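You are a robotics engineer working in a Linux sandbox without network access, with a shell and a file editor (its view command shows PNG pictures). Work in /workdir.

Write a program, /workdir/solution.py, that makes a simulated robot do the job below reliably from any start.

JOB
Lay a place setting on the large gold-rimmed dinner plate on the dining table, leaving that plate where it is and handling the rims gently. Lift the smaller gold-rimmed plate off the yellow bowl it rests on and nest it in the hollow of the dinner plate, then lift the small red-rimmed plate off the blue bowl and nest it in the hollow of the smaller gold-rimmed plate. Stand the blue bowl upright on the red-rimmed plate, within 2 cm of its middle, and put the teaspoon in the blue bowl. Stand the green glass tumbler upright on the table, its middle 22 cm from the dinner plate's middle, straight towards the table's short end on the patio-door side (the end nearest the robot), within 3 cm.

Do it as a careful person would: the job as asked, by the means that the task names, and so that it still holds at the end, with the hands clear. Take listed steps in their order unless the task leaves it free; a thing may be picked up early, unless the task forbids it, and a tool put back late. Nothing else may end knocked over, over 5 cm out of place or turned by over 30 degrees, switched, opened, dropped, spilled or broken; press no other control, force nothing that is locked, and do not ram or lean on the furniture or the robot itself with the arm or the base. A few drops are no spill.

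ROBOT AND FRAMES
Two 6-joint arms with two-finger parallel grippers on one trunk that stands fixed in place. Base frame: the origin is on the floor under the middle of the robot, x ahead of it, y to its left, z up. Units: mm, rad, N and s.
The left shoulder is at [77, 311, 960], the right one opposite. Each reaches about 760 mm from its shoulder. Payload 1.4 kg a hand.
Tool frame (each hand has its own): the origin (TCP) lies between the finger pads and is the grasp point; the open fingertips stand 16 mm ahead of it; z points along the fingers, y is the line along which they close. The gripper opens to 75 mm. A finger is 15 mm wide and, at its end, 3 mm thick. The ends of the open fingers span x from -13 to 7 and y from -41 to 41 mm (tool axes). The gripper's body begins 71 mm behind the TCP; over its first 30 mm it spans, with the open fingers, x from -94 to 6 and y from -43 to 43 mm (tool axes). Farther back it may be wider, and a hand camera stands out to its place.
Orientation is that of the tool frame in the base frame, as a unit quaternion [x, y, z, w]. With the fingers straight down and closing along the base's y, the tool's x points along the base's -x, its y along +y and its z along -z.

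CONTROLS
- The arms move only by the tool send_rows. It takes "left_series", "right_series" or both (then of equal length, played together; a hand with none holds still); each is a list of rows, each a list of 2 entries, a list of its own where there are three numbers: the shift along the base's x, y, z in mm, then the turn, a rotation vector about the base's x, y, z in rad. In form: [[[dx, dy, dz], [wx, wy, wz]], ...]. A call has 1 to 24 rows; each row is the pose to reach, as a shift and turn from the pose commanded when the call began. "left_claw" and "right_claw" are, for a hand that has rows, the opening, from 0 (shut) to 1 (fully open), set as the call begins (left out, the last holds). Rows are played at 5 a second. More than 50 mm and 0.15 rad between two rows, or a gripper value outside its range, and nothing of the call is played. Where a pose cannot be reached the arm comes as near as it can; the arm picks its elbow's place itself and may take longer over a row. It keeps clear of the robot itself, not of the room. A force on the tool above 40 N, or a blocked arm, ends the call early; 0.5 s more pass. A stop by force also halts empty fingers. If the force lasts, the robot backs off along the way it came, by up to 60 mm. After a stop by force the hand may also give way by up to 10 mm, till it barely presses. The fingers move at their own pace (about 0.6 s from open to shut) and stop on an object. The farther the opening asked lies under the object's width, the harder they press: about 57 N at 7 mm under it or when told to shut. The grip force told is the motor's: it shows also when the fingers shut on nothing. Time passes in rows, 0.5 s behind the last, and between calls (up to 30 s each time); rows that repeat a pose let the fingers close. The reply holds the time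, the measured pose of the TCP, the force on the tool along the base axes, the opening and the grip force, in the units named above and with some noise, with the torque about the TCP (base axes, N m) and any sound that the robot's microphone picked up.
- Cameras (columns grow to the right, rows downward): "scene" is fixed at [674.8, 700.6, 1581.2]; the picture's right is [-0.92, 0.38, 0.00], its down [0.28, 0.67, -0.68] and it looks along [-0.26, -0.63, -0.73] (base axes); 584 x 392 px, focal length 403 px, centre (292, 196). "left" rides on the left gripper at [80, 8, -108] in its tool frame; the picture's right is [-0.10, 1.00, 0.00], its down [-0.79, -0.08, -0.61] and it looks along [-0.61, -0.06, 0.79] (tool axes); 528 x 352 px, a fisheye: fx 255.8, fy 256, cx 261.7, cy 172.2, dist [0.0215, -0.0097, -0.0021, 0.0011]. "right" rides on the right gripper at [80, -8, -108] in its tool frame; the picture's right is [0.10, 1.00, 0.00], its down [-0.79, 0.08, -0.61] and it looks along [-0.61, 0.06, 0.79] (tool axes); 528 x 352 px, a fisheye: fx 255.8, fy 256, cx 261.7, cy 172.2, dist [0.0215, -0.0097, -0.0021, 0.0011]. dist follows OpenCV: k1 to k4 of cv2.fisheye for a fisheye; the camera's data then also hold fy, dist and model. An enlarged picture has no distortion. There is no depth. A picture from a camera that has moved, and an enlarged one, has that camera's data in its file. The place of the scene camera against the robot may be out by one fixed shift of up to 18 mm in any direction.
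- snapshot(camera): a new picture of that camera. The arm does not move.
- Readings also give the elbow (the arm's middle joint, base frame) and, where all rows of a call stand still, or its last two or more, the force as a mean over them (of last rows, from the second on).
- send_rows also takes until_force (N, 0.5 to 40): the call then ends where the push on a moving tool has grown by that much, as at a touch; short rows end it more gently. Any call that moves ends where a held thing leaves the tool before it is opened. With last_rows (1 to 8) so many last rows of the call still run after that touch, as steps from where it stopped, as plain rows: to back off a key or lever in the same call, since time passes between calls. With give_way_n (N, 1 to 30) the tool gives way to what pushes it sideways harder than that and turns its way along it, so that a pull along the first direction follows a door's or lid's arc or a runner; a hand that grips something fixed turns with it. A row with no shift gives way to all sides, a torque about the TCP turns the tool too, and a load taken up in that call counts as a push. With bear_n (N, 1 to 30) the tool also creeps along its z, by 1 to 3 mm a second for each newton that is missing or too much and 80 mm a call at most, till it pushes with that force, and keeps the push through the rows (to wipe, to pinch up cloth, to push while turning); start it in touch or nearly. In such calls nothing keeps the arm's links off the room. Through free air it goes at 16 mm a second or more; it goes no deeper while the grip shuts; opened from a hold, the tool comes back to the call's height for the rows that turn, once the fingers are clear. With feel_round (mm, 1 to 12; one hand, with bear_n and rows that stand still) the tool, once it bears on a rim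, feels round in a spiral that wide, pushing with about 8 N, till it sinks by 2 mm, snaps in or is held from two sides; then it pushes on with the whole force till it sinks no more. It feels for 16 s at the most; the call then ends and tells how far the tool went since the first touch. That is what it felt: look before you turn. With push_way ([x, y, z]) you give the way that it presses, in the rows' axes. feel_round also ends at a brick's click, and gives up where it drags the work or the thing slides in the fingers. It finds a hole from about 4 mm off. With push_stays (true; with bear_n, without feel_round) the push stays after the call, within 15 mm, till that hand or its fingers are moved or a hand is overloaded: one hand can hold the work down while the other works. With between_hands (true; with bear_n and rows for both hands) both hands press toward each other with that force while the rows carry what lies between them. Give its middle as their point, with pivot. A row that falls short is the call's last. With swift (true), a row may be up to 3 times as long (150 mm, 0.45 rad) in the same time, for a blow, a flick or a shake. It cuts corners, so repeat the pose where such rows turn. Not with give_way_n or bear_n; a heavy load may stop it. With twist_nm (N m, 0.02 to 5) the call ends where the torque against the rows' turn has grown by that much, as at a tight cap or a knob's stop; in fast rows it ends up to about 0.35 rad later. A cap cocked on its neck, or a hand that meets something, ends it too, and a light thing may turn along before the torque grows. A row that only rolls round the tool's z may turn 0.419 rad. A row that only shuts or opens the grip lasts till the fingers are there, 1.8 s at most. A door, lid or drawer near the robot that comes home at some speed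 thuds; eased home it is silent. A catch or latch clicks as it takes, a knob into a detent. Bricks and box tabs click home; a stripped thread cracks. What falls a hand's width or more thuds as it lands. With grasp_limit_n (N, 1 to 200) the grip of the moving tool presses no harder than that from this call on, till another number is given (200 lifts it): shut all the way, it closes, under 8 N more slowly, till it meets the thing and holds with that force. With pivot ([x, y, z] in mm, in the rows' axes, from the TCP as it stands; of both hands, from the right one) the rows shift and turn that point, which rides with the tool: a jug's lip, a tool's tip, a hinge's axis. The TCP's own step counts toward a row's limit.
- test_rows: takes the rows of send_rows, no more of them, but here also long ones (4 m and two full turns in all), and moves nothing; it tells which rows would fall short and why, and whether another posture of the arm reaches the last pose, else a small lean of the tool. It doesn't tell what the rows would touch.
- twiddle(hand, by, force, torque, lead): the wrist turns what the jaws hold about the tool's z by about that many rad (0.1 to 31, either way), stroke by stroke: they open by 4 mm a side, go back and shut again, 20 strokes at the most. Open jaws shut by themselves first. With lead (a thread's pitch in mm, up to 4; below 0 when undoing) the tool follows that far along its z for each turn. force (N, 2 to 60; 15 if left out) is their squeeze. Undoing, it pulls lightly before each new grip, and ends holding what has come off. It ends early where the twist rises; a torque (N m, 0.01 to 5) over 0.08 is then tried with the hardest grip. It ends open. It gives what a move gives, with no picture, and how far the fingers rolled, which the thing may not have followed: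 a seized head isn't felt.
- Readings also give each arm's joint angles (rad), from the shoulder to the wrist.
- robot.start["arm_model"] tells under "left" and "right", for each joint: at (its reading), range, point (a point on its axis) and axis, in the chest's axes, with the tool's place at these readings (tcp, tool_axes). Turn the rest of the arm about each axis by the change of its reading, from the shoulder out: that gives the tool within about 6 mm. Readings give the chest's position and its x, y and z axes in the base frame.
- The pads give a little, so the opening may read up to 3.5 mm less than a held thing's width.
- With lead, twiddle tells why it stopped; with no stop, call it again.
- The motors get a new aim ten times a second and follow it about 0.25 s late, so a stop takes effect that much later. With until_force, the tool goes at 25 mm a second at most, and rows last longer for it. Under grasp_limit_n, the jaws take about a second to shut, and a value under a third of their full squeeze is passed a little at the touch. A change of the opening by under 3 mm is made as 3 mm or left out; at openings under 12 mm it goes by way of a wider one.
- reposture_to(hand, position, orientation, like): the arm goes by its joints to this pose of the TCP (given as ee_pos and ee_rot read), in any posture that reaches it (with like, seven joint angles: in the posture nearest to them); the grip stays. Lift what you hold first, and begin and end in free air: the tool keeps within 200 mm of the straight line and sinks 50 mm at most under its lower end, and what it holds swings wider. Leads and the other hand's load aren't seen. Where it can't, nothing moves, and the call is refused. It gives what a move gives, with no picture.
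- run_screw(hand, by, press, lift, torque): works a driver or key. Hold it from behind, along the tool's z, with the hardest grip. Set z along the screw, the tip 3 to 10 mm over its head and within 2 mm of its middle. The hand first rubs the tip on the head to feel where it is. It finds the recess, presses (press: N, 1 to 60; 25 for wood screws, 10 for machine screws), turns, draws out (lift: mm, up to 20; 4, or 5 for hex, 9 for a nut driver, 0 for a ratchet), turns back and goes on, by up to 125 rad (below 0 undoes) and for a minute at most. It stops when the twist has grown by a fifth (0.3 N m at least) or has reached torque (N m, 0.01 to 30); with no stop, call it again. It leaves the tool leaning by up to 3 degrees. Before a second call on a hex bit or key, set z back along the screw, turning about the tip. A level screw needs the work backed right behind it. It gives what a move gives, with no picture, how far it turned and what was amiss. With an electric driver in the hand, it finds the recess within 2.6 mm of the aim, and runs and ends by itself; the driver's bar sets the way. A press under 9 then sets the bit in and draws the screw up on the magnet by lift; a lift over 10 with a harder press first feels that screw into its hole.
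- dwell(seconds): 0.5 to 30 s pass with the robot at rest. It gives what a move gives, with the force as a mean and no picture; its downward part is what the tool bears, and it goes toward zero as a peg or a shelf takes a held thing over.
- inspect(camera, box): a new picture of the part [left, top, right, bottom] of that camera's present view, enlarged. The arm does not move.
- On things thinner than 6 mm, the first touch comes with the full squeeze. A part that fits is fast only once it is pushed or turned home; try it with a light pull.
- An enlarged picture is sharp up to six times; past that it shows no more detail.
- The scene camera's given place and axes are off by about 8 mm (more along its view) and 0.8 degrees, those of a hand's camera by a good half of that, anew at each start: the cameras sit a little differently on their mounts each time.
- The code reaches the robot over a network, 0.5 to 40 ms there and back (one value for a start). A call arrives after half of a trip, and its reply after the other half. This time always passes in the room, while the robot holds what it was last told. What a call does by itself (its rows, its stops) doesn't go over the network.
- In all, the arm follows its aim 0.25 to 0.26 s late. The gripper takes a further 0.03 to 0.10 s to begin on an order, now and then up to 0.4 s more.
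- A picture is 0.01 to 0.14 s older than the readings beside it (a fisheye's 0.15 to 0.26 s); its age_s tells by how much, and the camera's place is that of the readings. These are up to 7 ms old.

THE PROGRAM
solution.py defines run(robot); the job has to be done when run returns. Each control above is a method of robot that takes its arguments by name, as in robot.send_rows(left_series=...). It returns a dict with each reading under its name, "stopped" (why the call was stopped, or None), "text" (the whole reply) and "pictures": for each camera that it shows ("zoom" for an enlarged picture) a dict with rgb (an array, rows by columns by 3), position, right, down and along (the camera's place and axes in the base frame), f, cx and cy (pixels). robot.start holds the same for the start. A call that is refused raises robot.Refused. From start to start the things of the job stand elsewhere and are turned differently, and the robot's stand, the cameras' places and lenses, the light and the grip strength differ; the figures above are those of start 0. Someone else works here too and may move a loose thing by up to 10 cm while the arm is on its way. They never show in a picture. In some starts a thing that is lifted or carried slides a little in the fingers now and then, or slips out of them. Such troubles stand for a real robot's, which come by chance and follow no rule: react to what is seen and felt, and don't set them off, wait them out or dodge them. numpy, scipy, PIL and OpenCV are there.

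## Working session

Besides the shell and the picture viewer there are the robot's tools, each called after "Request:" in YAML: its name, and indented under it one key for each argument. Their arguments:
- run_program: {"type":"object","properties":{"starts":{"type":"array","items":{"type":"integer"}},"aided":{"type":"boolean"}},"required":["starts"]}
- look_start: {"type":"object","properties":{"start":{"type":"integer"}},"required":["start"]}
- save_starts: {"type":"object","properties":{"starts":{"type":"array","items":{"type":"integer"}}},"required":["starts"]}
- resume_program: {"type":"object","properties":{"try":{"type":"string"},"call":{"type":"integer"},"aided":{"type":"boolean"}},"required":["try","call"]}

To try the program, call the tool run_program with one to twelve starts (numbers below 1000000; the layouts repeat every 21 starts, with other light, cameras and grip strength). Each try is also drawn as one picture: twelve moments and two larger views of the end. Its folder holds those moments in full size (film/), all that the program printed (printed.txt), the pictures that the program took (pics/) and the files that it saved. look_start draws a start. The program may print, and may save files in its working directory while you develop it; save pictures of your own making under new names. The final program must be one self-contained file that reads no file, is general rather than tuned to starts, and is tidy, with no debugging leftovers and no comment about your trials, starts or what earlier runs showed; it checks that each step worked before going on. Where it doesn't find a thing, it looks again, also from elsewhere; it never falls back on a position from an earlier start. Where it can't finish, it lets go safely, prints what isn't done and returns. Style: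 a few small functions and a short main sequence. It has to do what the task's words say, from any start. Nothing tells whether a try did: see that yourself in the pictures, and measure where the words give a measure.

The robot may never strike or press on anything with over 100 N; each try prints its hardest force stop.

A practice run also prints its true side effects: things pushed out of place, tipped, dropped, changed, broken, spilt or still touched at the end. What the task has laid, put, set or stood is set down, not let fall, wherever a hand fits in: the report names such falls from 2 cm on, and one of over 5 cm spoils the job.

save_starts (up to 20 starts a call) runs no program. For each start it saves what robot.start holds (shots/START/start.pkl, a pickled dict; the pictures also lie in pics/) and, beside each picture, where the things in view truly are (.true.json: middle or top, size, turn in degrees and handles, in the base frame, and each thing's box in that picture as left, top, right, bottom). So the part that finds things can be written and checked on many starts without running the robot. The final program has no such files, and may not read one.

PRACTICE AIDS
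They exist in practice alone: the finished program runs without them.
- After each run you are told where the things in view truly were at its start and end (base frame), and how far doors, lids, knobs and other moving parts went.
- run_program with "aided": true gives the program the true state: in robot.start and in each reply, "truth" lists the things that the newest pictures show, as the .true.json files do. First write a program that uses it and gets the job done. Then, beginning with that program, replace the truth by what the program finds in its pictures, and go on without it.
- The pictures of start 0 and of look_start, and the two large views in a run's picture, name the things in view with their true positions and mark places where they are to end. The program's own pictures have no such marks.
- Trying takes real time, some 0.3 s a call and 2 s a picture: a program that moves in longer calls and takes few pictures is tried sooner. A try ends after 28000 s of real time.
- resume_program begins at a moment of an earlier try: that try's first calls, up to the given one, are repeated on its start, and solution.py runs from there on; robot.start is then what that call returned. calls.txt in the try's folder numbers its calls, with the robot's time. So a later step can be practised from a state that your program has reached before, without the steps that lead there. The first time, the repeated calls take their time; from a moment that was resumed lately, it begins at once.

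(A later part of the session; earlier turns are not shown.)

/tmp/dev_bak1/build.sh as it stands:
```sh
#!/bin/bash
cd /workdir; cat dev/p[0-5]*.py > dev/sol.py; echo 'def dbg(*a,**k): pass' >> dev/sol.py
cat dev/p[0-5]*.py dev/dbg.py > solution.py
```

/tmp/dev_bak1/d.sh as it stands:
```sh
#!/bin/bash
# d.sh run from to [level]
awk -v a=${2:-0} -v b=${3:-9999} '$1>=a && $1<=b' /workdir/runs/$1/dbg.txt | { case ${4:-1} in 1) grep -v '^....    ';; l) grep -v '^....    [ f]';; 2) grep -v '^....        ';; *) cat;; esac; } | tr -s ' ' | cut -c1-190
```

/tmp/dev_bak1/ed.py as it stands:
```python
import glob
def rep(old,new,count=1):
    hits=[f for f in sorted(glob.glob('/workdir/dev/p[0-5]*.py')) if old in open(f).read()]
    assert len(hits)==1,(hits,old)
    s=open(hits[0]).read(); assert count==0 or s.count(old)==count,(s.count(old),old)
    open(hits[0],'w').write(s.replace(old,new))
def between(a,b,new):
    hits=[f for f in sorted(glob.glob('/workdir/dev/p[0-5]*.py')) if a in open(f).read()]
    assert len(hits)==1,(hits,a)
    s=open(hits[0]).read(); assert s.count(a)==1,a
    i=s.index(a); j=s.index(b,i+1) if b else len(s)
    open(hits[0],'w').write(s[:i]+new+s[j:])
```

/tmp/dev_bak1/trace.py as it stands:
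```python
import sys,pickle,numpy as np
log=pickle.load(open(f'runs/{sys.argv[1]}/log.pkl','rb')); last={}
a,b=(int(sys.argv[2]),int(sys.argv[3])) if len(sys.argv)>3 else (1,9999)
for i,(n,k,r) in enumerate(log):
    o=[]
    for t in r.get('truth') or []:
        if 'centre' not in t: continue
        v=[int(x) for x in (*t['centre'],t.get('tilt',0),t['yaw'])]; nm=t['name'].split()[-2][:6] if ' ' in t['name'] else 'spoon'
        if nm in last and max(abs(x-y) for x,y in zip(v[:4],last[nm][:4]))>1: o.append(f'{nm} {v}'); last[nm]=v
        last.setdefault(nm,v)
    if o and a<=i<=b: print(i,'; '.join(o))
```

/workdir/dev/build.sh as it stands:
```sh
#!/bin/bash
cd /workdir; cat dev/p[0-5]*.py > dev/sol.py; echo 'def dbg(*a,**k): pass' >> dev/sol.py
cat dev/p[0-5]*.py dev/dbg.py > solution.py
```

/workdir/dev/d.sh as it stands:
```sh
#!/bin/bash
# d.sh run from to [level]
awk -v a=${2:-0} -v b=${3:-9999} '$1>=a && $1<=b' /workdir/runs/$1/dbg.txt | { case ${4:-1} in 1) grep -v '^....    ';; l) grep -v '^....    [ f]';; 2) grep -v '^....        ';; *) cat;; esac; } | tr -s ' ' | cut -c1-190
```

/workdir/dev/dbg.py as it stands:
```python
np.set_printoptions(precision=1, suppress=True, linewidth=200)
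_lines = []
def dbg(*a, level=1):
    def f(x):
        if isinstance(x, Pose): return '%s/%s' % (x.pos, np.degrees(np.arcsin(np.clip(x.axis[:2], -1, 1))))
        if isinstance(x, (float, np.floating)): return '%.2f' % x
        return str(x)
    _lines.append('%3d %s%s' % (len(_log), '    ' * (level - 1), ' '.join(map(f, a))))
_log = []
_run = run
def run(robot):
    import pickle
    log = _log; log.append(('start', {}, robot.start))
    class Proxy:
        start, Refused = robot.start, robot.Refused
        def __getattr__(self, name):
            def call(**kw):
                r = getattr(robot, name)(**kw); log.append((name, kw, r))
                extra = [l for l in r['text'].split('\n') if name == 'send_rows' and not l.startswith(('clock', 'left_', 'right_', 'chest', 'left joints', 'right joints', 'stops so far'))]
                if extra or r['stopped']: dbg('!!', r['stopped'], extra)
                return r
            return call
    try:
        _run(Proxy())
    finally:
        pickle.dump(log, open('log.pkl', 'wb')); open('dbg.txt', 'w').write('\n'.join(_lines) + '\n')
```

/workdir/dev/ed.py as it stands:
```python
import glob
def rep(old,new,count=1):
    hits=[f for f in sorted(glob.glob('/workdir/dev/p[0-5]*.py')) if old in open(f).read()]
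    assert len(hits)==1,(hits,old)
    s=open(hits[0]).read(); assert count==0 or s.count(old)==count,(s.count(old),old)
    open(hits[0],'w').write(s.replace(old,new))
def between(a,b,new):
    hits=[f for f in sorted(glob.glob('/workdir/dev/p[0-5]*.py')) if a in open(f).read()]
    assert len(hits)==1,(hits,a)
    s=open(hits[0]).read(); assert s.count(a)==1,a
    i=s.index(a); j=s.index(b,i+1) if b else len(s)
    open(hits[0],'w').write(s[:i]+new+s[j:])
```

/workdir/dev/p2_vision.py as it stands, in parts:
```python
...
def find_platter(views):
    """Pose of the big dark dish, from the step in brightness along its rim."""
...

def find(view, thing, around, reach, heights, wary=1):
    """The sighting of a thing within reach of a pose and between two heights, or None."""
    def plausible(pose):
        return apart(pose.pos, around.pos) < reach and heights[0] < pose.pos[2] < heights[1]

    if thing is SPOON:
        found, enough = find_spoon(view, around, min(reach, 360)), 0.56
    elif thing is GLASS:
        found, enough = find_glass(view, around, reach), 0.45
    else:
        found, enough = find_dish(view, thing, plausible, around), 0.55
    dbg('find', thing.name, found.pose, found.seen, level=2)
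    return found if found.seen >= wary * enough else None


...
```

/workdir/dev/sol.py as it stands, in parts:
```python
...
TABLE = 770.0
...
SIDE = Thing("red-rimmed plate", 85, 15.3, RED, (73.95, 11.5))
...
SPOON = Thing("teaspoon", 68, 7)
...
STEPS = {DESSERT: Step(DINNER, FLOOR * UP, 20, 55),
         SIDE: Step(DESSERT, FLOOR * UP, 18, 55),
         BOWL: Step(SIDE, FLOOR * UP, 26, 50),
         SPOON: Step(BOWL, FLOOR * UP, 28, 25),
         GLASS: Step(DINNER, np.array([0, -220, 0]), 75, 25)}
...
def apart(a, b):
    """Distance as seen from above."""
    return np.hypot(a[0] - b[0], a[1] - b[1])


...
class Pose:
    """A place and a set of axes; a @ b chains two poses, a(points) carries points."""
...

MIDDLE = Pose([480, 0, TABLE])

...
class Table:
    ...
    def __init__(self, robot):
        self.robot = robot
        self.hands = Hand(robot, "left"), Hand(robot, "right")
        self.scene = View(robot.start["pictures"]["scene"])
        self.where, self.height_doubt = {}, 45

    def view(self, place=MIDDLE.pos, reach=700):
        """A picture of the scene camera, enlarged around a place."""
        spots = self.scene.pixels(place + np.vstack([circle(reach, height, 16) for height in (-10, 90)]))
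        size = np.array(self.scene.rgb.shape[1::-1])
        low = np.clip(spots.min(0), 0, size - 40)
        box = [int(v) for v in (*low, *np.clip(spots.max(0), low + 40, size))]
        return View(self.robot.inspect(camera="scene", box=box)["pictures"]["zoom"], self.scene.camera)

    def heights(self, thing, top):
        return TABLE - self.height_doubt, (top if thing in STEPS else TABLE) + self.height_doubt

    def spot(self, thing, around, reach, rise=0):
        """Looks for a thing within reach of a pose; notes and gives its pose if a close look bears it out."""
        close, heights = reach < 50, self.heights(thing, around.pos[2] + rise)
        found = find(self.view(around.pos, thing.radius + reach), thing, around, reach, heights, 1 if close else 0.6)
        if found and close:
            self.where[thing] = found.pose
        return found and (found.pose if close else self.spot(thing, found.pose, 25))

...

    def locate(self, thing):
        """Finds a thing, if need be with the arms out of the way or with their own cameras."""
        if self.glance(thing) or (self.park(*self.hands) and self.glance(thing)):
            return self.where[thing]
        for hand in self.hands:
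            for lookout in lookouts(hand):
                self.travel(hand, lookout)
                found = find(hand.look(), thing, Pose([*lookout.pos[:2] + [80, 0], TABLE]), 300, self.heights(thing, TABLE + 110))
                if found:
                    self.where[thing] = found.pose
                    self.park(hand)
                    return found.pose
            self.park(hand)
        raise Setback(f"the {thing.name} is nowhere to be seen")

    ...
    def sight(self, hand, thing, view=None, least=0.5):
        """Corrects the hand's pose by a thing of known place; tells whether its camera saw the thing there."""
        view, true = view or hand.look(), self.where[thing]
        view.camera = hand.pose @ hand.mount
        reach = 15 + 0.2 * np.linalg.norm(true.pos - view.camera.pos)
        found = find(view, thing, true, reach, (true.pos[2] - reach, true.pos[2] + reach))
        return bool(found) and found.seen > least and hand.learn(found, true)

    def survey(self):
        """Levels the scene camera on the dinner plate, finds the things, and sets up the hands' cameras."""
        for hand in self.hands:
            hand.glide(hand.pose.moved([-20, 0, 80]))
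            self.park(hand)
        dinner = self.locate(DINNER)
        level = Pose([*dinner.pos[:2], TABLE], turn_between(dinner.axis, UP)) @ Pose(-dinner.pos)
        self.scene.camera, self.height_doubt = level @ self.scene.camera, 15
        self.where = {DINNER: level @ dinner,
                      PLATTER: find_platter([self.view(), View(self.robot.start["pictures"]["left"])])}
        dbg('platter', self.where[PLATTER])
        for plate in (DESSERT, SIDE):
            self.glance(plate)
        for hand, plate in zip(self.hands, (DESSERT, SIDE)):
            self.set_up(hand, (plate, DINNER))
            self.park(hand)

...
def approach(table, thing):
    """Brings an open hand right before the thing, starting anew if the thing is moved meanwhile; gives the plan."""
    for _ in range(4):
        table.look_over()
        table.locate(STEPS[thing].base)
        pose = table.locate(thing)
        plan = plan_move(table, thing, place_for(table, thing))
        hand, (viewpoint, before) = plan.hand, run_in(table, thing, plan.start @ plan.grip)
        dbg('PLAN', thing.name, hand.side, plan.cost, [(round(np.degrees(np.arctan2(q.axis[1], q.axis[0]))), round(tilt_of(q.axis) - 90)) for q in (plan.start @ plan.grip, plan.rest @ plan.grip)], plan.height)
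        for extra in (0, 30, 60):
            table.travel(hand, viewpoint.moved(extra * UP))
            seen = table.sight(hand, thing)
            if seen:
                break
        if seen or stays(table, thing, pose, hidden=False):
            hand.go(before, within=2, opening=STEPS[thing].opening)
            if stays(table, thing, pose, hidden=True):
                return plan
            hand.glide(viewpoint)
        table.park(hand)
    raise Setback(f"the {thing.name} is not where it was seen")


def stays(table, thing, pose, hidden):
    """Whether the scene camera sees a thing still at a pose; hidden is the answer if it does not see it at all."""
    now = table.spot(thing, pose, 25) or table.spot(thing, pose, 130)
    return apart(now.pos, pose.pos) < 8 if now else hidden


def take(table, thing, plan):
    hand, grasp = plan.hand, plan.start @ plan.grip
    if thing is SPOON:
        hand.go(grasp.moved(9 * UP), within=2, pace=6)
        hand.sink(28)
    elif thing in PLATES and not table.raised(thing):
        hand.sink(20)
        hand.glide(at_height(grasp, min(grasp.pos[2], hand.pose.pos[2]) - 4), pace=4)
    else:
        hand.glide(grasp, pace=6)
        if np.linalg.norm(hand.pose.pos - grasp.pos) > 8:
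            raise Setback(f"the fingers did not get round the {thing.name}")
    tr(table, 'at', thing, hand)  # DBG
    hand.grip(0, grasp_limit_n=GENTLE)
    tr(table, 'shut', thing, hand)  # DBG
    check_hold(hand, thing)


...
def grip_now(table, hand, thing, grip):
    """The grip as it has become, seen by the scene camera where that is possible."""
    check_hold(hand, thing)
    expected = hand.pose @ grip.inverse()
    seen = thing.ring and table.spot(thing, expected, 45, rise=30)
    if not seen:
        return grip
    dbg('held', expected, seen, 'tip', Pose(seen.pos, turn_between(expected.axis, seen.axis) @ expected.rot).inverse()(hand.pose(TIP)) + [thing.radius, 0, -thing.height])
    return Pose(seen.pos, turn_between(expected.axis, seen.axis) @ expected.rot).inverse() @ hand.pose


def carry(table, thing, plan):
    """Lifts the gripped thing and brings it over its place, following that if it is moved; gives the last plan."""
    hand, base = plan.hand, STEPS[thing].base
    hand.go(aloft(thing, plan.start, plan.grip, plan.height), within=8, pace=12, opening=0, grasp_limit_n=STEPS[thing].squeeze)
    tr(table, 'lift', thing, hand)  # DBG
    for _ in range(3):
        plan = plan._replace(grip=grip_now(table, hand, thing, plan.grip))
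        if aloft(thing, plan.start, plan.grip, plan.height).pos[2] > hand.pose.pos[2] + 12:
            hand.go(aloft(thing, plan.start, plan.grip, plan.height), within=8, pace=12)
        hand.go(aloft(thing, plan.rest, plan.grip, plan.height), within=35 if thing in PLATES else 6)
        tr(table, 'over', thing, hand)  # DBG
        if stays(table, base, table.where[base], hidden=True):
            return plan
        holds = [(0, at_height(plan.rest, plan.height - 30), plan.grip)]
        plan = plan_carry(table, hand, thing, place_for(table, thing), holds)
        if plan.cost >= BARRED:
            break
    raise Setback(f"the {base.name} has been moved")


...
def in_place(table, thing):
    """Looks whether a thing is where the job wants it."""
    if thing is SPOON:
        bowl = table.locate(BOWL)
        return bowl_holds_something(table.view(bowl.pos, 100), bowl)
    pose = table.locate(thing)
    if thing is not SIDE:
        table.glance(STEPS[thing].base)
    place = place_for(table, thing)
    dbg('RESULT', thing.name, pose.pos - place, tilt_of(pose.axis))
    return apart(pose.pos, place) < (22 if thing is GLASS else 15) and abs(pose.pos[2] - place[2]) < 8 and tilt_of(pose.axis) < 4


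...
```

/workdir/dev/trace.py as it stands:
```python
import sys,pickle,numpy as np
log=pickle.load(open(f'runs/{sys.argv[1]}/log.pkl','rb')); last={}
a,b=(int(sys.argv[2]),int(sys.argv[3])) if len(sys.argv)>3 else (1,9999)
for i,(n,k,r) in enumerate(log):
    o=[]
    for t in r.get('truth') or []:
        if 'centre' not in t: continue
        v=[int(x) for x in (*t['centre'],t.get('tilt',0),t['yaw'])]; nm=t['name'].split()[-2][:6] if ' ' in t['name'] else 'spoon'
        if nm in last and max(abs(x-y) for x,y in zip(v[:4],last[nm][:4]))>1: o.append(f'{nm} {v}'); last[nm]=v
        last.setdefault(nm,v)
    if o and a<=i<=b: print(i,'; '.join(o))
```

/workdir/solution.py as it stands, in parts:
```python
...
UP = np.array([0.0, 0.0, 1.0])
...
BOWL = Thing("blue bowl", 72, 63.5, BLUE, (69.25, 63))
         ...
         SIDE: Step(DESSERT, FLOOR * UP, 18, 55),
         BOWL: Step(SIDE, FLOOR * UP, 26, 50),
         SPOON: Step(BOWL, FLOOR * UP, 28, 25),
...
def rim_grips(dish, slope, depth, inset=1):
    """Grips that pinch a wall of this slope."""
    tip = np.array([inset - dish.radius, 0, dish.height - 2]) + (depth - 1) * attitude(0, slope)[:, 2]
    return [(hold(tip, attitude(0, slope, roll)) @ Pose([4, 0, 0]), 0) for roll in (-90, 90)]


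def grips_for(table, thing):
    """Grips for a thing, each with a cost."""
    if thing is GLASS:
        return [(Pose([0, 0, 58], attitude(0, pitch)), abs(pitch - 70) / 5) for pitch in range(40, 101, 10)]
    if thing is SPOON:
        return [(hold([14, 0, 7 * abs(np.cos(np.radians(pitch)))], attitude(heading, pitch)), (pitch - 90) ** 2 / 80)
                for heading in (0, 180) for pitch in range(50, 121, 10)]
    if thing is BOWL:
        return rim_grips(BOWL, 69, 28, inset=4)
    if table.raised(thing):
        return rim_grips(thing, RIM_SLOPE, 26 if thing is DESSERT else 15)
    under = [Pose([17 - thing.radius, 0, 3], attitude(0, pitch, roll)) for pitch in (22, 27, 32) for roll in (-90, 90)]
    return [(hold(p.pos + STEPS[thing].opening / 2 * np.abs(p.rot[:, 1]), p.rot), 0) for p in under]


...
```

View /workdir/dev/a.png

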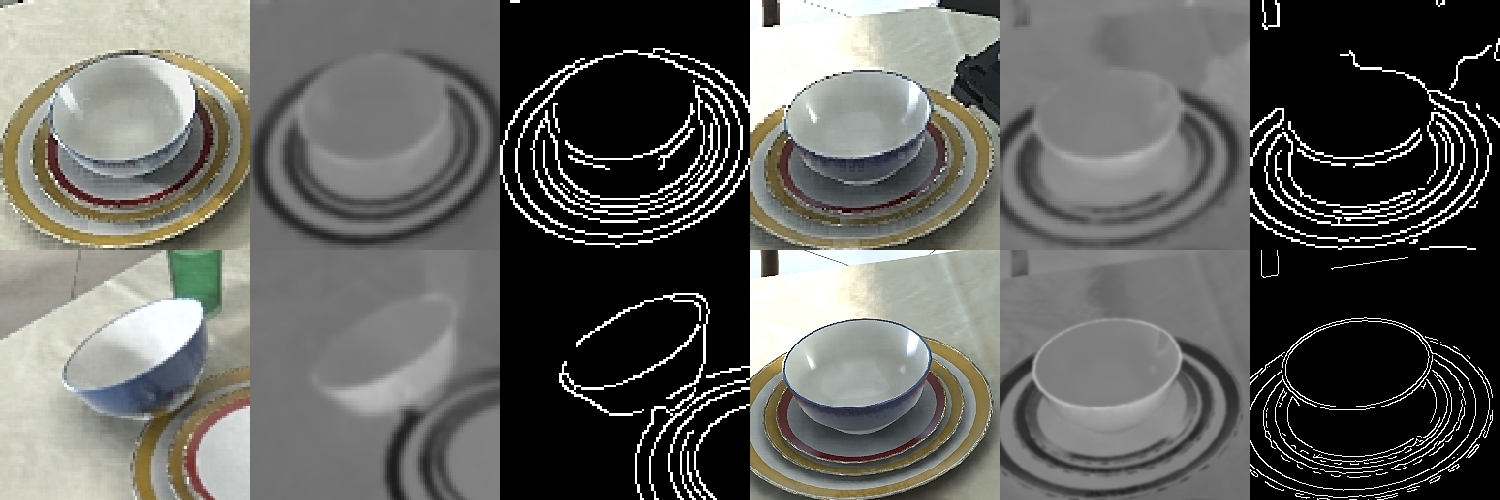

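```bash
cd /workdir/dev && python3 - <<'E'
from ed import *
between('    def heights(self','    def locate','''    def spot(self, thing, around, reach):
        """Looks for a thing within reach of a pose; notes and gives its pose if a close look bears it out."""
        close = reach < 50
        found = find(self.view(around.pos, thing.radius + reach), thing, around, reach, self.doubt, 1 if close else 0.6)
        if found and close:
            self.where[thing] = found.pose
        return found and (found.pose if close else self.spot(thing, found.pose, 25))

    def nearby(self, thing):
        """Looks for a thing where it was, then around there."""
        last = self.where.get(thing)
        return last and (self.spot(thing, last, 25) or self.spot(thing, last, 130))

    def glance(self, thing):
        """Looks for a thing with the scene camera, if need be all over the table."""
        return self.nearby(thing) or any(self.spot(thing, *area) for area in AREAS)

''')
rep("self.where, self.height_doubt = {}, 45","self.where, self.doubt = {}, 45")
rep("self.scene.camera, self.height_doubt =","self.scene.camera, self.doubt =")
rep("300, self.heights(thing, TABLE + 110))","300, 25)")
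rep("reach, (true.pos[2] - reach, true.pos[2] + reach))","reach, reach)")
between('def find(view, thing','    if thing is SPOON:\n        found','''def find(view, thing, around, reach, doubt, wary=1):
    """The sighting of a thing within reach of a pose, or None. doubt: how far the view's heights may be out."""
    def plausible(pose):
        highest = max(around.pos[2] + 20, TABLE + 90) if thing in STEPS else TABLE
        return apart(pose.pos, around.pos) < reach and TABLE - doubt < pose.pos[2] < highest + doubt

''')
rep("MIDDLE = Pose([480, 0, TABLE])","AREAS = [(Pose([480, 0, TABLE]), 520)] + [(Pose([x, y, TABLE]), 180) for y in (-120, 120, -350, 350) for x in (580, 330)]")
rep("def view(self, place=MIDDLE.pos, reach=700):","def view(self, place, reach):")
rep("find_platter([self.view(), ","find_platter([self.view(dinner.pos, 700), ")
rep("table.spot(thing, expected, 45, rise=30)","table.spot(thing, expected, 45)")
between("def stays(","def take(",'''def stays(table, thing, hidden):
    """Whether the scene camera sees a thing still where it was; hidden is the answer if it does not see it at all."""
    last, now = table.where[thing], table.nearby(thing)
    return apart(now.pos, last.pos) < 8 if now else hidden


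''')
rep("stays(table, thing, pose, hidden=False)","stays(table, thing, hidden=False)")
rep("stays(table, thing, pose, hidden=True)","stays(table, thing, hidden=True)")
rep("stays(table, base, table.where[base], hidden=True)","stays(table, base, hidden=True)")
rep('''        table.locate(STEPS[thing].base)
        pose = table.locate(thing)
''','''        table.nearby(STEPS[thing].base)
        table.locate(thing)
''')
rep('''    if thing is not SIDE:
        table.glance(STEPS[thing].base)
''','''    table.nearby(STEPS[thing].base)
''')
E
cd ..; dev/build.sh; for s in 0 4 20 43 45 48 49 52 54; do echo == $s; dev/d.sh 013_start$s 100 300 1 | awk '/PLAN blue/{n++} n==1' | grep -E "blue|held|!!" | grep -v -E "PLAN|over|low|out|RESULT|SETB" | sed 's/held.*tip/held/; s/ blue//; s/tip.*pitch//; s/ F .*//' | cut -c1-60 | tr '\n' ';'; echo; done
```

```text
== 0
137 at [ 530 -205 802 0 -174]  69.20 w 26.40;139 shut [ 531 -204 802 1 -174]  69.24 w 6.90;142 lift [ 529 -203 864 3 -172]  69.99 w 2.40;143 held [ 13.1 1.3 -25.8];147 held [ 12.4 4.3 -17.6];152 held [ 12.7 5. -15.8];156 touch [ 610 21 813 0 -173]  72.94 w 2.40;158 open [ 610 21 813 0 -173]  73.31 w 26.40;
== 4
140 at [ 529 -304 802 0 -175]  68.87 w 26.30;142 shut [ 529 -296 804 4 -165]  68.64 w 2.70;145 lift [ 525 -298 865 3 -166]  69.54 w 2.50;146 held [ 15.8 -8.6 -27.3];150 held [ 12.9 -8. -26.7];152 held [ 12.4 -8.3 -28. ];157 touch [ 522 -82 813 0 -166]  73.08 w 2.50;159 open [ 522 -82 813 0 -166]  73.40 w 26.50;
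== 20
137 at [ 580 -310 802 0 180]  68.83 w 26.00;139 shut [ 581 -300 803 2 -170]  69.07 w 8.60;142 lift [ 579 -301 861 3 -170]  69.24 w 7.90;143 held [ 13.3 -15.2 -25.2];147 held [ 13.7 -14.8 -24. ];149 held [ 14.3 -15.4 -24.1];154 touch [ 602 -77 813 0 -170]  71.95 w 7.90;156 open [ 602 -77 813 0 -170]  72.22 w 26.00;
== 43
138 at [ 529 -210 802 0 180]  69.01 w 25.70;140 shut [ 535 -217 804 2 168]  69.05 w 5.90;143 lift [ 535 -219 863 2 167]  69.82 w 5.50;144 held [ 16.7 16.9 -26.3];149 held [ 16.5 19.1 -22.8];151 held [ 16.3 17.7 -23. ];157 touch [562 46 814 0 167]  70.67 w 5.50;159 open [562 46 813 0 167]  70.78 w 26.50;
== 45
166 at [ 479 -253 802 0 -176]  69.05 w 26.20;168 shut [ 486 -259 804 4 171]  69.69 w 2.70;171 lift [ 487 -260 868 4 172]  69.74 w 2.60;172 held [ 14.5 16.4 -29.5];176 held [ 18.8 17.2 -30.7];178 held [ 18.3 16.5 -30. ];182 touch [447 -5 814 0 172]  72.91 w 2.60;184 open [447 -5 813 0 172]  72.83 w 25.70;
== 48
135 at [ 481 -311 802 1 178]  68.77 w 25.80;137 shut [ 482 -313 803 2 176]  68.83 w 7.60;140 lift [ 478 -313 865 4 178]  69.51 w 6.80;141 held [ 15.6 5.4 -24.8];145 held [ 14.6 6. -25.8];147 held [ 15.1 4.4 -25.7];151 touch [439 -71 814 0 178]  74.28 w 6.80;153 open [439 -71 814 0 178]  74.41 w 25.60;
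== 49
179 at [ 577 -259 802 0 -179]  68.72 w 26.10;181 shut [ 577 -259 802 0 -179]  68.35 w 9.00;184 lift [ 576 -261 863 4 178]  69.58 w 2.30;185 held [ 16.1 7.6 -23.8];189 held [ 12.4 8.6 -20.9];193 held [ 12.1 6.5 -14.1];199 touch [627 -19 814 0 178]  72.92 w 2.30;201 open [627 -19 813 0 178]  72.84 w 26.50;
== 52
169 at [ 530 -310 802 0 180]  68.71 w 26.30;171 shut [ 531 -311 808 6 178]  68.80 w 6.80;174 lift [ 528 -311 864 4 178]  69.65 w 2.50;175 held [ 13.8 3.7 -26.1];176 !! stopped in row 11 (right hand): the held thing left t;
== 54
135 at [ 529 -309 802 0 180]  69.82 w 26.40;137 shut [ 531 -313 804 4 176]  69.90 w 9.30;140 lift [ 531 -316 866 4 176]  70.03 w 9.00;141 held [ 14. 9.3 -27.5];146 held [ 14.3 11.8 -30.1];148 held [ 14.2 9.4 -29.6];152 touch [457 -7 814 1 176]  73.41 w 8.80;154 open [456 -7 813 0 176]  73.67 w 25.90;
```

```bash
cd /workdir/dev && python3 - <<'E'
from ed import *
rep("rim_grips(BOWL, 69, 28, inset=4)","rim_grips(BOWL, 72, 20, inset=4)")
rep("FLOOR * UP, 26, 50)","FLOOR * UP, 26, 35)")
E
cd ..; dev/build.sh; python3 -m pyflakes solution.py 2>/dev/null | head; grep -n "MIDDLE" solution.py; cat > dev/res.py <<'E'
import sys,pickle,glob,numpy as np
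for run in sorted(glob.glob('runs/'+sys.argv[1]+'*')):
    try: log=pickle.load(open(run+'/log.pkl','rb'))
    except Exception as e: print(run,e); continue
    T={};F={}
    for n,k,r in log:
        for t in r.get('truth') or []:
            if 'centre' in t: T[t['name']]=t; F.setdefault(t['name'],t)
    g=lambda s,T=T:np.array([t['centre'] for n,t in T.items() if s in n][0])
    d=lambda a,b:'%d/%d'%(np.hypot(*(a-b)[:2]),(a-b)[2])
    print(run[5:],len(log),'dinner',d(g('dinner'),g('dinner',F)),'dess',d(g('dessert'),g('dinner')),'side',d(g('side'),g('dessert')),'bowl',d(g('blue'),g('side')),'spoon',d(g('spoon'),g('blue')),'glass',d(g('tumbler'),g('dinner')-[0,220,0]))
E
```

```text
(no output)
```

Request:
run_program:
  starts: [0,4,20,43,45,48,49,51,52,54]
  aided: true

```text
start 0: the program ran to its end; ended at 356 s after 278 calls; force stops 0; side effects: none; picture: runs/014_start0/film.png
truly, at the start (base frame, mm): gold rimmed dessert plate middle [530.0, 320.0, 859.0], turned -180.0 degrees; gold rimmed dinner plate middle [614.0, 19.0, 781.0], turned 180.0 degrees; holiday side plate middle [530.0, -209.0, 834.0], turned -180.0 degrees; blue cereal bowl middle [530.0, -210.0, 802.0], turned -180.0 degrees; green juice tumbler middle [311.0, -146.0, 813.0], turned 94.0 degrees; teaspoon middle [357.0, 115.0, 773.0], turned -21.0 degrees; yellow latte bowl middle [530.0, 320.0, 810.0], turned -180.0 degrees; pewter centerpiece dish middle [520.0, 750.0, 810.0], turned -180.0 degrees
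truly, at the end (base frame, mm): gold rimmed dessert plate middle [615.0, 20.0, 782.0], turned 154.0 degrees; gold rimmed dinner plate middle [613.0, 19.0, 781.0], turned 180.0 degrees; holiday side plate middle [615.0, 18.0, 785.0], turned -150.0 degrees; blue cereal bowl middle [616.0, 22.0, 813.0], turned -179.0 degrees; green juice tumbler middle [617.0, -197.0, 813.0], turned 94.0 degrees; teaspoon middle [602.0, 3.0, 821.0], turned 45.0 degrees; yellow latte bowl middle [530.0, 320.0, 810.0], turned -180.0 degrees
Setback with the teaspoon: the teaspoon is not in the fingers
The place is laid.

start 4: the program ran to its end; ended at 295 s after 238 calls; force stops 0; side effects: none; picture: runs/014_start4/film.png
truly, at the start (base frame, mm): gold rimmed dessert plate middle [530.0, 220.0, 859.0], turned -180.0 degrees; gold rimmed dinner plate middle [523.0, -80.0, 781.0], turned 180.0 degrees; holiday side plate middle [530.0, -309.0, 834.0], turned -180.0 degrees; blue cereal bowl middle [530.0, -310.0, 802.0], turned -180.0 degrees; green juice tumbler middle [306.0, -137.0, 813.0], turned -107.0 degrees; teaspoon middle [303.0, 49.0, 773.0], turned -68.0 degrees; yellow latte bowl middle [530.0, 220.0, 810.0], turned -180.0 degrees; pewter centerpiece dish middle [520.0, 650.0, 810.0], turned -180.0 degrees; red ceramic tree middle [830.0, 250.0, 880.0], turned -180.0 degrees
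truly, at the end (base frame, mm): gold rimmed dessert plate middle [521.0, -82.0, 782.0], turned 143.0 degrees; gold rimmed dinner plate middle [523.0, -80.0, 781.0], turned 180.0 degrees; holiday side plate middle [520.0, -85.0, 785.0], turned -161.0 degrees; blue cereal bowl middle [520.0, -85.0, 813.0], turned -157.0 degrees; green juice tumbler middle [528.0, -299.0, 813.0], turned -107.0 degrees; teaspoon middle [531.0, -65.0, 821.0], turned -108.0 degrees; yellow latte bowl middle [530.0, 220.0, 810.0], turned 180.0 degrees
The place is laid.

start 20: the program ran to its end; ended at 306 s after 236 calls; force stops 0; side effects: none; picture: runs/014_start20/film.png
truly, at the start (base frame, mm): gold rimmed dessert plate middle [580.0, 220.0, 859.0], turned -180.0 degrees; gold rimmed dinner plate middle [604.0, -78.0, 781.0], turned 180.0 degrees; holiday side plate middle [580.0, -309.0, 834.0], turned -180.0 degrees; blue cereal bowl middle [580.0, -310.0, 802.0], turned -180.0 degrees; green juice tumbler middle [331.0, -292.0, 813.0], turned 136.0 degrees; teaspoon middle [425.0, 205.0, 773.0], turned 64.0 degrees; yellow latte bowl middle [580.0, 220.0, 810.0], turned -180.0 degrees; pewter centerpiece dish middle [570.0, 650.0, 810.0], turned -180.0 degrees
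truly, at the end (base frame, mm): gold rimmed dessert plate middle [604.0, -77.0, 782.0], turned 159.0 degrees; gold rimmed dinner plate middle [604.0, -78.0, 781.0], turned 180.0 degrees; holiday side plate middle [606.0, -77.0, 785.0], turned 160.0 degrees; blue cereal bowl middle [607.0, -79.0, 813.0], turned 179.0 degrees; green juice tumbler middle [607.0, -297.0, 813.0], turned 139.0 degrees; teaspoon middle [604.0, -101.0, 821.0], turned 69.0 degrees; yellow latte bowl middle [580.0, 220.0, 810.0], turned 180.0 degrees
The place is laid.

start 43: the program ran to its end; ended at 311 s after 243 calls; force stops 0; side effects: none; picture: runs/014_start43/film.png
truly, at the start (base frame, mm): gold rimmed dessert plate middle [530.0, 320.0, 859.0], turned -180.0 degrees; gold rimmed dinner plate middle [562.0, 48.0, 781.0], turned 180.0 degrees; holiday side plate middle [530.0, -209.0, 834.0], turned -180.0 degrees; blue cereal bowl middle [530.0, -210.0, 802.0], turned -180.0 degrees; green juice tumbler middle [285.0, -74.0, 813.0], turned 137.0 degrees; teaspoon middle [372.0, 268.0, 773.0], turned 51.0 degrees; pewter centerpiece dish middle [520.0, 750.0, 810.0], turned -180.0 degrees; yellow latte bowl middle [530.0, 320.0, 810.0], turned -180.0 degrees
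truly, at the end (base frame, mm): gold rimmed dessert plate middle [561.0, 46.0, 782.0], turned 169.0 degrees; gold rimmed dinner plate middle [562.0, 48.0, 781.0], turned 180.0 degrees; holiday side plate middle [563.0, 46.0, 785.0], turned -180.0 degrees; blue cereal bowl middle [561.0, 46.0, 813.0], turned 180.0 degrees; green juice tumbler middle [564.0, -170.0, 813.0], turned 137.0 degrees; teaspoon middle [552.0, 27.0, 821.0], turned 73.0 degrees; yellow latte bowl middle [530.0, 320.0, 810.0], turned 180.0 degrees
The place is laid.

start 45: the program ran to its end; ended at 298 s after 242 calls; force stops 0; side effects: none; picture: runs/014_start45/film.png
truly, at the start (base frame, mm): gold rimmed dessert plate middle [480.0, 270.0, 859.0], turned -180.0 degrees; gold rimmed dinner plate middle [443.0, 7.0, 781.0], turned 180.0 degrees; holiday side plate middle [480.0, -259.0, 834.0], turned -180.0 degrees; blue cereal bowl middle [480.0, -260.0, 802.0], turned -180.0 degrees; green juice tumbler middle [239.0, -246.0, 813.0], turned -1.0 degrees; teaspoon middle [265.0, 261.0, 773.0], turned 102.0 degrees; yellow latte bowl middle [480.0, 270.0, 810.0], turned -180.0 degrees; red ceramic tree middle [780.0, 300.0, 880.0], turned -180.0 degrees; pewter centerpiece dish middle [470.0, 700.0, 810.0], turned -180.0 degrees
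truly, at the end (base frame, mm): gold rimmed dessert plate middle [440.0, 2.0, 782.0], turned 159.0 degrees; gold rimmed dinner plate middle [442.0, 7.0, 781.0], turned 179.0 degrees; holiday side plate middle [442.0, 3.0, 785.0], turned -169.0 degrees; blue cereal bowl middle [442.0, 2.0, 813.0], turned -174.0 degrees; green juice tumbler middle [443.0, -213.0, 813.0], turned 0.0 degrees; teaspoon middle [439.0, -19.0, 821.0], turned 80.0 degrees; yellow latte bowl middle [480.0, 270.0, 810.0], turned 180.0 degrees; pewter centerpiece dish middle [470.0, 700.0, 810.0], turned -180.0 degrees
The place is laid.

start 48: the program ran to its end; ended at 285 s after 236 calls; force stops 0; side effects: none; picture: runs/014_start48/film.png
truly, at the start (base frame, mm): gold rimmed dessert plate middle [480.0, 220.0, 859.0], turned -180.0 degrees; gold rimmed dinner plate middle [449.0, -75.0, 781.0], turned 180.0 degrees; holiday side plate middle [480.0, -309.0, 834.0], turned -180.0 degrees; blue cereal bowl middle [480.0, -310.0, 802.0], turned -180.0 degrees; green juice tumbler middle [341.0, -295.0, 813.0], turned 16.0 degrees; teaspoon middle [282.0, 172.0, 773.0], turned -114.0 degrees; yellow latte bowl middle [480.0, 220.0, 810.0], turned -180.0 degrees; pewter centerpiece dish middle [470.0, 650.0, 810.0], turned -180.0 degrees
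truly, at the end (base frame, mm): gold rimmed dessert plate middle [438.0, -73.0, 782.0], turned 150.0 degrees; gold rimmed dinner plate middle [449.0, -75.0, 781.0], turned -180.0 degrees; holiday side plate middle [437.0, -72.0, 785.0], turned -151.0 degrees; blue cereal bowl middle [438.0, -72.0, 813.0], turned -177.0 degrees; green juice tumbler middle [454.0, -290.0, 813.0], turned 16.0 degrees; teaspoon middle [459.0, -74.0, 821.0], turned 172.0 degrees; yellow latte bowl middle [480.0, 220.0, 810.0], turned 180.0 degrees; pewter centerpiece dish middle [470.0, 650.0, 810.0], turned -180.0 degrees
The place is laid.

start 49: the program ran to its end; ended at 306 s after 248 calls; force stops 0; side effects: none; picture: runs/014_start49/film.png
truly, at the start (base frame, mm): gold rimmed dessert plate middle [580.0, 270.0, 859.0], turned -180.0 degrees; gold rimmed dinner plate middle [613.0, -15.0, 781.0], turned 180.0 degrees; holiday side plate middle [580.0, -259.0, 834.0], turned -180.0 degrees; blue cereal bowl middle [580.0, -260.0, 802.0], turned -180.0 degrees; green juice tumbler middle [435.0, -218.0, 813.0], turned -80.0 degrees; teaspoon middle [390.0, 257.0, 773.0], turned -155.0 degrees; yellow latte bowl middle [580.0, 270.0, 810.0], turned -180.0 degrees; pewter centerpiece dish middle [570.0, 700.0, 810.0], turned -180.0 degrees
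truly, at the end (base frame, mm): gold rimmed dessert plate middle [613.0, -13.0, 782.0], turned 159.0 degrees; gold rimmed dinner plate middle [613.0, -15.0, 781.0], turned 180.0 degrees; holiday side plate middle [614.0, -15.0, 785.0], turned 171.0 degrees; blue cereal bowl middle [612.0, -16.0, 813.0], turned -175.0 degrees; green juice tumbler middle [617.0, -230.0, 813.0], turned -75.0 degrees; teaspoon middle [628.0, -29.0, 820.0], turned 148.0 degrees; yellow latte bowl middle [580.0, 270.0, 810.0], turned 180.0 degrees
The place is laid.

start 51: the program ran to its end; ended at 362 s after 330 calls; force stops 0; side effects: none; picture: runs/014_start51/film.png
truly, at the start (base frame, mm): gold rimmed dessert plate middle [530.0, 320.0, 859.0], turned -180.0 degrees; gold rimmed dinner plate middle [602.0, 65.0, 781.0], turned 180.0 degrees; holiday side plate middle [530.0, -209.0, 834.0], turned -180.0 degrees; blue cereal bowl middle [530.0, -210.0, 802.0], turned -180.0 degrees; green juice tumbler middle [291.0, -156.0, 813.0], turned 178.0 degrees; teaspoon middle [301.0, 320.0, 773.0], turned 120.0 degrees; pewter centerpiece dish middle [520.0, 750.0, 810.0], turned -180.0 degrees; yellow latte bowl middle [530.0, 320.0, 810.0], turned -180.0 degrees
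truly, at the end (base frame, mm): gold rimmed dessert plate middle [588.0, 63.0, 783.0], turned 162.0 degrees; gold rimmed dinner plate middle [601.0, 64.0, 781.0], turned 179.0 degrees; holiday side plate middle [589.0, 64.0, 785.0], turned -166.0 degrees; blue cereal bowl middle [584.0, 67.0, 814.0], turned 178.0 degrees; green juice tumbler middle [599.0, -138.0, 813.0], turned 178.0 degrees; teaspoon middle [591.0, 48.0, 821.0], turned 122.0 degrees; yellow latte bowl middle [530.0, 320.0, 810.0], turned 180.0 degrees
The place is laid.

start 52: the program ran to its end; ended at 326 s after 253 calls; force stops 0; side effects: none; picture: runs/014_start52/film.png
truly, at the start (base frame, mm): gold rimmed dessert plate middle [530.0, 220.0, 859.0], turned -180.0 degrees; gold rimmed dinner plate middle [520.0, -9.0, 781.0], turned 180.0 degrees; holiday side plate middle [530.0, -309.0, 834.0], turned -180.0 degrees; blue cereal bowl middle [530.0, -310.0, 802.0], turned -180.0 degrees; green juice tumbler middle [393.0, -239.0, 813.0], turned -11.0 degrees; teaspoon middle [322.0, 2.0, 773.0], turned 119.0 degrees; yellow latte bowl middle [530.0, 220.0, 810.0], turned -180.0 degrees; pewter centerpiece dish middle [520.0, 650.0, 810.0], turned -180.0 degrees; red ceramic tree middle [830.0, 250.0, 880.0], turned -180.0 degrees
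truly, at the end (base frame, mm): gold rimmed dessert plate middle [518.0, -9.0, 782.0], turned 159.0 degrees; gold rimmed dinner plate middle [519.0, -9.0, 781.0], turned 180.0 degrees; holiday side plate middle [519.0, -9.0, 785.0], turned 180.0 degrees; blue cereal bowl middle [517.0, -10.0, 813.0], turned 176.0 degrees; green juice tumbler middle [522.0, -227.0, 813.0], turned -12.0 degrees; teaspoon middle [527.0, 8.0, 821.0], turned -108.0 degrees; yellow latte bowl middle [530.0, 220.0, 810.0], turned 180.0 degrees
Setback with the blue bowl: stopped in row 3 (right hand): the held thing left the tool; the commanded pose is now the measured one
The place is laid.

start 54: the program ran to its end; ended at 287 s after 233 calls; force stops 0; side effects: none; picture: runs/014_start54/film.png
truly, at the start (base frame, mm): gold rimmed dessert plate middle [530.0, 220.0, 859.0], turned -180.0 degrees; gold rimmed dinner plate middle [457.0, -8.0, 781.0], turned 180.0 degrees; holiday side plate middle [530.0, -309.0, 834.0], turned -180.0 degrees; blue cereal bowl middle [530.0, -310.0, 802.0], turned -180.0 degrees; green juice tumbler middle [391.0, -269.0, 813.0], turned -59.0 degrees; dining table top [790.0, 725.0, 770.0], turned -180.0 degrees; teaspoon middle [335.0, 237.0, 773.0], turned 174.0 degrees; yellow latte bowl middle [530.0, 220.0, 810.0], turned -180.0 degrees; pewter centerpiece dish middle [520.0, 650.0, 810.0], turned -180.0 degrees; red ceramic tree middle [830.0, 250.0, 880.0], turned -180.0 degrees
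truly, at the end (base frame, mm): gold rimmed dessert plate middle [455.0, -9.0, 782.0], turned 159.0 degrees; gold rimmed dinner plate middle [457.0, -8.0, 781.0], turned -180.0 degrees; holiday side plate middle [456.0, -11.0, 785.0], turned -178.0 degrees; blue cereal bowl middle [454.0, -10.0, 813.0], turned -172.0 degrees; green juice tumbler middle [457.0, -226.0, 813.0], turned -59.0 degrees; dining table top [790.0, 725.0, 770.0], turned -180.0 degrees; teaspoon middle [474.0, -5.0, 820.0], turned -171.0 degrees; yellow latte bowl middle [530.0, 220.0, 810.0], turned 180.0 degrees; pewter centerpiece dish middle [520.0, 650.0, 810.0], turned -180.0 degrees
The place is laid.
```

```bash
cd /workdir; mkdir -p bak/v014; cp dev/p*.py bak/v014/; for s in 48 51; do echo == $s; dev/d.sh 014_start$s 50 80 3 | grep -v find | awk '/low dess/{p=1} /RESULT/{p=0} p' | cut -c1-120; done; dev/d.sh 014_start51 80 999 1 | grep -E "PLAN|RESULT|ANCH|!!"
```

```text
== 48
 58 low dessert [449 -76 801 7 149] tip [370.4 -74.9 815.2] pitch 25.61 w 3.00 F [-1. 3.2 -2.1]
 59 held [444.8 -79.7 793.5]/[6.6 0. ] [443.9 -79.8 793. ]/[6.9 0.1] tip [24.3 4.6 -3.3]
 60 go [-0. 1.1 0.1] [ 0.2 -0.5 0.2] [ 0.6 -0.2 -4.8] 3.00
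 61 go [1. 1. 0.7] [-0.1 -0.6 0.4] [-1.3 5.5 1.5] 2.90
 62 touch dessert [450 -76 788 6 150] tip [370.8 -75.5 800.6] pitch 25.61 w 2.90 F [-1.3 5.5 1.5]
 64 open dessert [449 -75 785 3 149] tip [369.3 -74. 797.1] pitch 26.15 w 12.90 F [-0.7 3.1 1.7]
 65 go [-0.4 -1.1 -9.4] [-0.5 1.5 -0.8] [-2.5 3.1 4.1] 12.60
 66 flat dessert [449 -75 785 2 149] tip [369.5 -73.1 795.1] pitch 27.52 w 12.60 F [-2.5 3.1 4.1]
 67 go [-3.9 -2.9 -2.6] [-0.2 1. -0.7] [2.8 2.1 0.4] 12.80
 68 out dessert [448 -75 782 0 149] tip [339.1 -71.5 798.2] pitch 28.04 w 12.80 F [2.8 2.1 0.4]
 69 go [ 0.3 -0.4 1.2] [-0.4 -0.3 0.2] [ 1.4 -0.1 -2.5] 12.90
== 51
 67 low dessert [605 63 800 7 162] tip [547.2 39. 814.6] pitch 25.21 w 3.30 F [-1.5 1.9 -4.8]
 68 held [611. 60.1 795.8]/[5.8 2.5] [612.5 60.6 791.8]/[5.5 4. ] tip [29. 1.1 -1.8]
 69 go [-0.8 1.9 -0.6] [ 0.1 -0. 0.3] [-3.3 5.1 0. ] 3.30
 70 go [-0.9 0.7 0.1] [ 0.6 -0.2 0.3] [ 1.5 -1.3 -1.7] 3.30
 71 touch dessert [604 63 790 6 162] tip [546.5 40.1 802.4] pitch 25.36 w 3.30 F [ 1.5 -1.3 -1.7]
 73 open dessert [603 63 785 3 161] tip [544.9 41. 797.2] pitch 25.79 w 13.40 F [ 0.2 -0.6 -0.1]
 74 go [-1.4 -1.3 -8.7] [-0.4 0.9 -0.7] [-0.8 -0.8 2.4] 13.20
 75 flat dessert [603 63 785 3 161] tip [544.5 41.5 794.9] pitch 27.99 w 13.20 F [-0.8 -0.8 2.4]
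 76 go [-4.5 -2.9 -3.9] [ 0.2 1.4 -0.9] [ 4.4 -3.5 -2. ] 13.20
 77 out dessert [600 62 782 0 160] tip [515.7 31.3 800.2] pitch 27.78 w 13.20 F [ 4.4 -3.5 -2. ]
 78 go [-0.8 1.7 1.8] [ 0.3 -0.1 0.1] [ 3.7 -3.9 -2.5] 13.40
 83 RESULT smaller gold-rimmed plate [-0.8 -1.9 0.2] 0.01
 96 PLAN red-rimmed plate right 5.52 [(-20, 18), (-10, 18)] 876.54
139 RESULT red-rimmed plate [-11.6 1.8 -0.3] 0.12
152 PLAN blue bowl right 21.22 [(18, 72), (20, 72)] 832.71
193 RESULT blue bowl [-3.8 0.9 -2.6] 0.15
207 PLAN teaspoon left 15.35 [(-60, 90), (-60, 51)] 911.61
231 PLAN teaspoon left 15.57 [(-74, 90), (-60, 51)] 911.60
297 PLAN green tumbler right 5.00 [(40, 60), (40, 60)] 801.30
331 RESULT green tumbler [-2.6 16.3 -0.1] 0.01
```

```bash
cd /workdir; python3 dev/trace.py 014_start48 100 125; dev/d.sh 014_start48 100 125 3 | grep -v find | awk '/low side/{p=1} /RESULT/{p=0} p' | cut -c1-120; python3 dev/trace.py 014_start51 115 135; dev/d.sh 014_start51 193 235 2 | grep -v "yellow" | cut -c1-100;  dev/d.sh 014_start51 290 335 2 | grep -v "yellow" | cut -c1-100; python3 dev/trace.py 014_start51 195 235
```

```text
100 side [449, -73, 805, 7, -150]
103 side [451, -73, 798, 6, -150]
104 side [449, -77, 795, 7, -150]
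105 side [450, -76, 793, 6, -150]
107 side [449, -76, 790, 4, -150]
109 side [448, -76, 787, 2, -150]
111 desser [438, -73, 782, 0, 150]; side [437, -72, 785, 0, -151]
102 low side [ 449 -73 805 7 -150] tip [376.6 -71.1 819.3] pitch 25.10 w 2.50 F [-0.2 -1.1 -2.4]
103 held [445.8 -77.5 799. ]/[ 6.4 -1.1] [444.4 -76.7 798.1]/[ 6.7 -1.1] tip [15.2 -5.8 -2.3]
104 go [-1.7 -1.5 -1.1] [-0.5 0.4 -0.2] [-0.5 1.5 0.4] 2.50
105 go [0.4 0.5 1. ] [ 0.6 -0.1 -0.3] [-0.9 -1.7 -0.9] 2.50
106 go [-0. -0.8 -0.9] [-0.1 0.2 -0.2] [-0.6 -3.8 2. ] 2.50
107 touch side [ 450 -76 793 6 -150] tip [376.6 -72.2 805.5] pitch 24.85 w 2.50 F [-0.6 -3.8 2. ]
109 open side [ 449 -76 790 4 -150] tip [375.5 -72.3 803.8] pitch 25.07 w 12.80 F [-1.1 -3.5 1.5]
110 go [-0.5 0.8 -5.9] [0.7 1.8 0.5] [-1.7 -1.1 2.1] 12.40
111 flat side [ 448 -76 787 2 -150] tip [374.8 -73.6 797.2] pitch 27.10 w 12.40 F [-1.7 -1.1 2.1]
112 go [ 0.1 0.8 -0.5] [0.5 0.3 0.3] [ 1.1 -0.2 -3.4] 12.60
113 out side [ 437 -72 785 0 -151] tip [340.6 -66.8 801.5] pitch 28.63 w 12.60 F [ 1.1 -0.2 -3.4]
114 go [1.2 0.6 1.8] [ 0.2 -0.4 -0. ] [ 1.6 -0.8 -3.8] 12.60
116 side [599, 66, 804, 7, -169]
119 side [602, 66, 797, 7, -169]
120 side [601, 64, 793, 6, -169]
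121 side [601, 61, 793, 6, -169]
122 side [603, 63, 798, 6, -169]
123 side [603, 64, 792, 6, -169]
125 side [601, 64, 788, 3, -169]
127 side [601, 64, 786, 0, -168]
129 desser [588, 63, 783, 0, 162]; side [589, 64, 785, 0, -166]
193 find red-rimmed plate [597. 62.6 778.1]/[ 0.1 -0. ] 0.59
193 RESULT blue bowl [-3.8 0.9 -2.6] 0.15
194 find green tumbler [207.1 65.7 769.9]/[ 0. -0.] 0.25
195 find green tumbler [ 645. -286. 770.]/[0. 0.] 0.00
196 find green tumbler [202.6 28.3 770. ]/[ 0. -0.] 0.06
197 find green tumbler [729. -39. 770.]/[0. 0.] 0.00
198 find green tumbler [205. 60.8 770.3]/[ 0. -0.] 0.15
199 find green tumbler [ 631. -264. 770.]/[0. 0.] 0.00
200 find green tumbler [ 374. -187. 770.]/[0. 0.] 0.00
201 find green tumbler [722. 170. 770.]/[0. 0.] 0.00
202 find green tumbler [181.3 198.1 769.9]/[0. 0.] 0.12
204 find blue bowl [593.3 63.3 779.6]/[0.1 0.1] 0.92
205 find blue bowl [593.3 63.2 779.6]/[0.1 0.1] 0.92
206 find teaspoon [311. 322. 770.]/[0. 0.] 0.53
207 find teaspoon [312.3 320.5 770. ]/[0. 0.] 0.57
207 PLAN teaspoon left 15.35 [(-60, 90), (-60, 51)] 911.61
210 find teaspoon [320.9 379.4 770. ]/[0. 0.] 0.53
212 find teaspoon [325.2 390.5 770. ]/[0. 0.] 0.41
214 find teaspoon [447.9 291.2 770. ]/[0. 0.] 0.40
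215 find teaspoon [266.1 228.8 770. ]/[0. 0.] 0.36
216 find teaspoon [326.2 396.3 770. ]/[0. 0.] 0.70
217 find teaspoon [326.7 396.1 770. ]/[0. 0.] 0.77
219 find green tumbler [203.2 48.3 769.9]/[ 0. -0.] 0.21
220 find green tumbler [ 645. -286. 770.]/[0. 0.] 0.00
221 find green tumbler [197.3 16.3 770. ]/[ 0. -0.] 0.07
222 find green tumbler [750. -60. 770.]/[0. 0.] 0.00
223 find green tumbler [204.9 60.1 770.1]/[ 0. -0.] 0.14
224 find green tumbler [ 574.1 -497.6 770. ]/[-0. -0.] 0.03
225 find green tumbler [ 290. -271. 770.]/[0. 0.] 0.00
226 find green tumbler [722. 177. 770.]/[0. 0.] 0.00
227 find green tumbler [182.7 196. 769.7]/[-0. 0.] 0.15
229 find blue bowl [593.3 63.3 779.6]/[0.1 0.1] 0.91
230 find blue bowl [593.4 63.2 779.5]/[0.1 0.1] 0.91
231 find teaspoon [326.1 395.9 770. ]/[0. 0.] 0.79
231 PLAN teaspoon left 15.57 [(-74, 90), (-60, 51)] 911.60
234 find teaspoon [323.2 395.4 770. ]/[0. 0.] 0.69
234 learn left miss [ 2.9 0.5 -0. ] [0. 0.] seen 0.69 sd [10.8 54.6 95.4] chi 0.33
290 find green tumbler [729. 177. 770.]/[0. 0.] 0.00
291 find green tumbler [180.7 201.7 770.2]/[ 0. -0.] 0.10
293 find green tumbler [201.9 74.5 767.9]/[-0. 0.] 0.25
295 find green tumbler [ 304. -164.7 768.1]/[0. 0.] 1.00
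297 PLAN green tumbler right 5.00 [(40, 60), (40, 60)] 801.30
300 find green tumbler [ 301.9 -151.3 770.7]/[0. 0.] 0.85
300 learn right miss [ 2.1 -13.3 -2.6] [-0. 0.] seen 0.85 sd [39.3 40.1 45.1] chi 10.70
302 find green tumbler [ 307. -161.7 768.1]/[0. 0.] 0.00
303 find green tumbler [187.4 -79.5 768.2]/[0. 0.] 0.06
305 at tumbler [ 291 -156 813 1 178] tip [ 308.6 -160.3 810.1] pitch 60.81 w 74.40 F [ 0. -2.4 1.2]
307 shut tumbler [ 292 -156 813 1 178] tip [ 306.8 -161. 806.9] pitch 61.33 w 56.30 F [-1.6 -1.8 2.2
309 lift tumbler [ 291 -157 848 1 178] tip [ 306.8 -161.9 842.3] pitch 61.24 w 55.90 F [-1.1 -1.2 -5
311 over tumbler [ 598 -139 847 1 178] tip [ 614.3 -151.5 843.2] pitch 60.53 w 55.90 F [-15.9 -3.2 -
312 find dinner plate [608.4 63.9 771.3]/[ 0.1 -0.1] 0.73
315 low tumbler [ 598 -139 842 1 178] tip [ 614.8 -151.4 838.7] pitch 60.16 w 55.90 F [-6.2 -1.5 -3.
323 touch tumbler [ 599 -139 819 1 178] tip [ 615.9 -151.1 816. ] pitch 59.93 w 55.90 F [1.6 0.2 0.4
325 open tumbler [ 599 -138 813 0 178] tip [ 615.5 -151.1 815. ] pitch 59.90 w 74.80 F [1.2 0.4 0.4]
327 out tumbler [ 599 -138 813 0 178] tip [ 586.6 -176.1 875.8] pitch 60.33 w 74.80 F [11.2 1.6 0.9]
330 find green tumbler [ 605.8 -139.9 771.1]/[-0. -0.] 0.81
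331 find dinner plate [608.4 63.8 771.2]/[ 0.1 -0.1] 0.72
331 RESULT green tumbler [-2.6 16.3 -0.1] 0.01
208 spoon [315, 396, 773, 0, 107]
```

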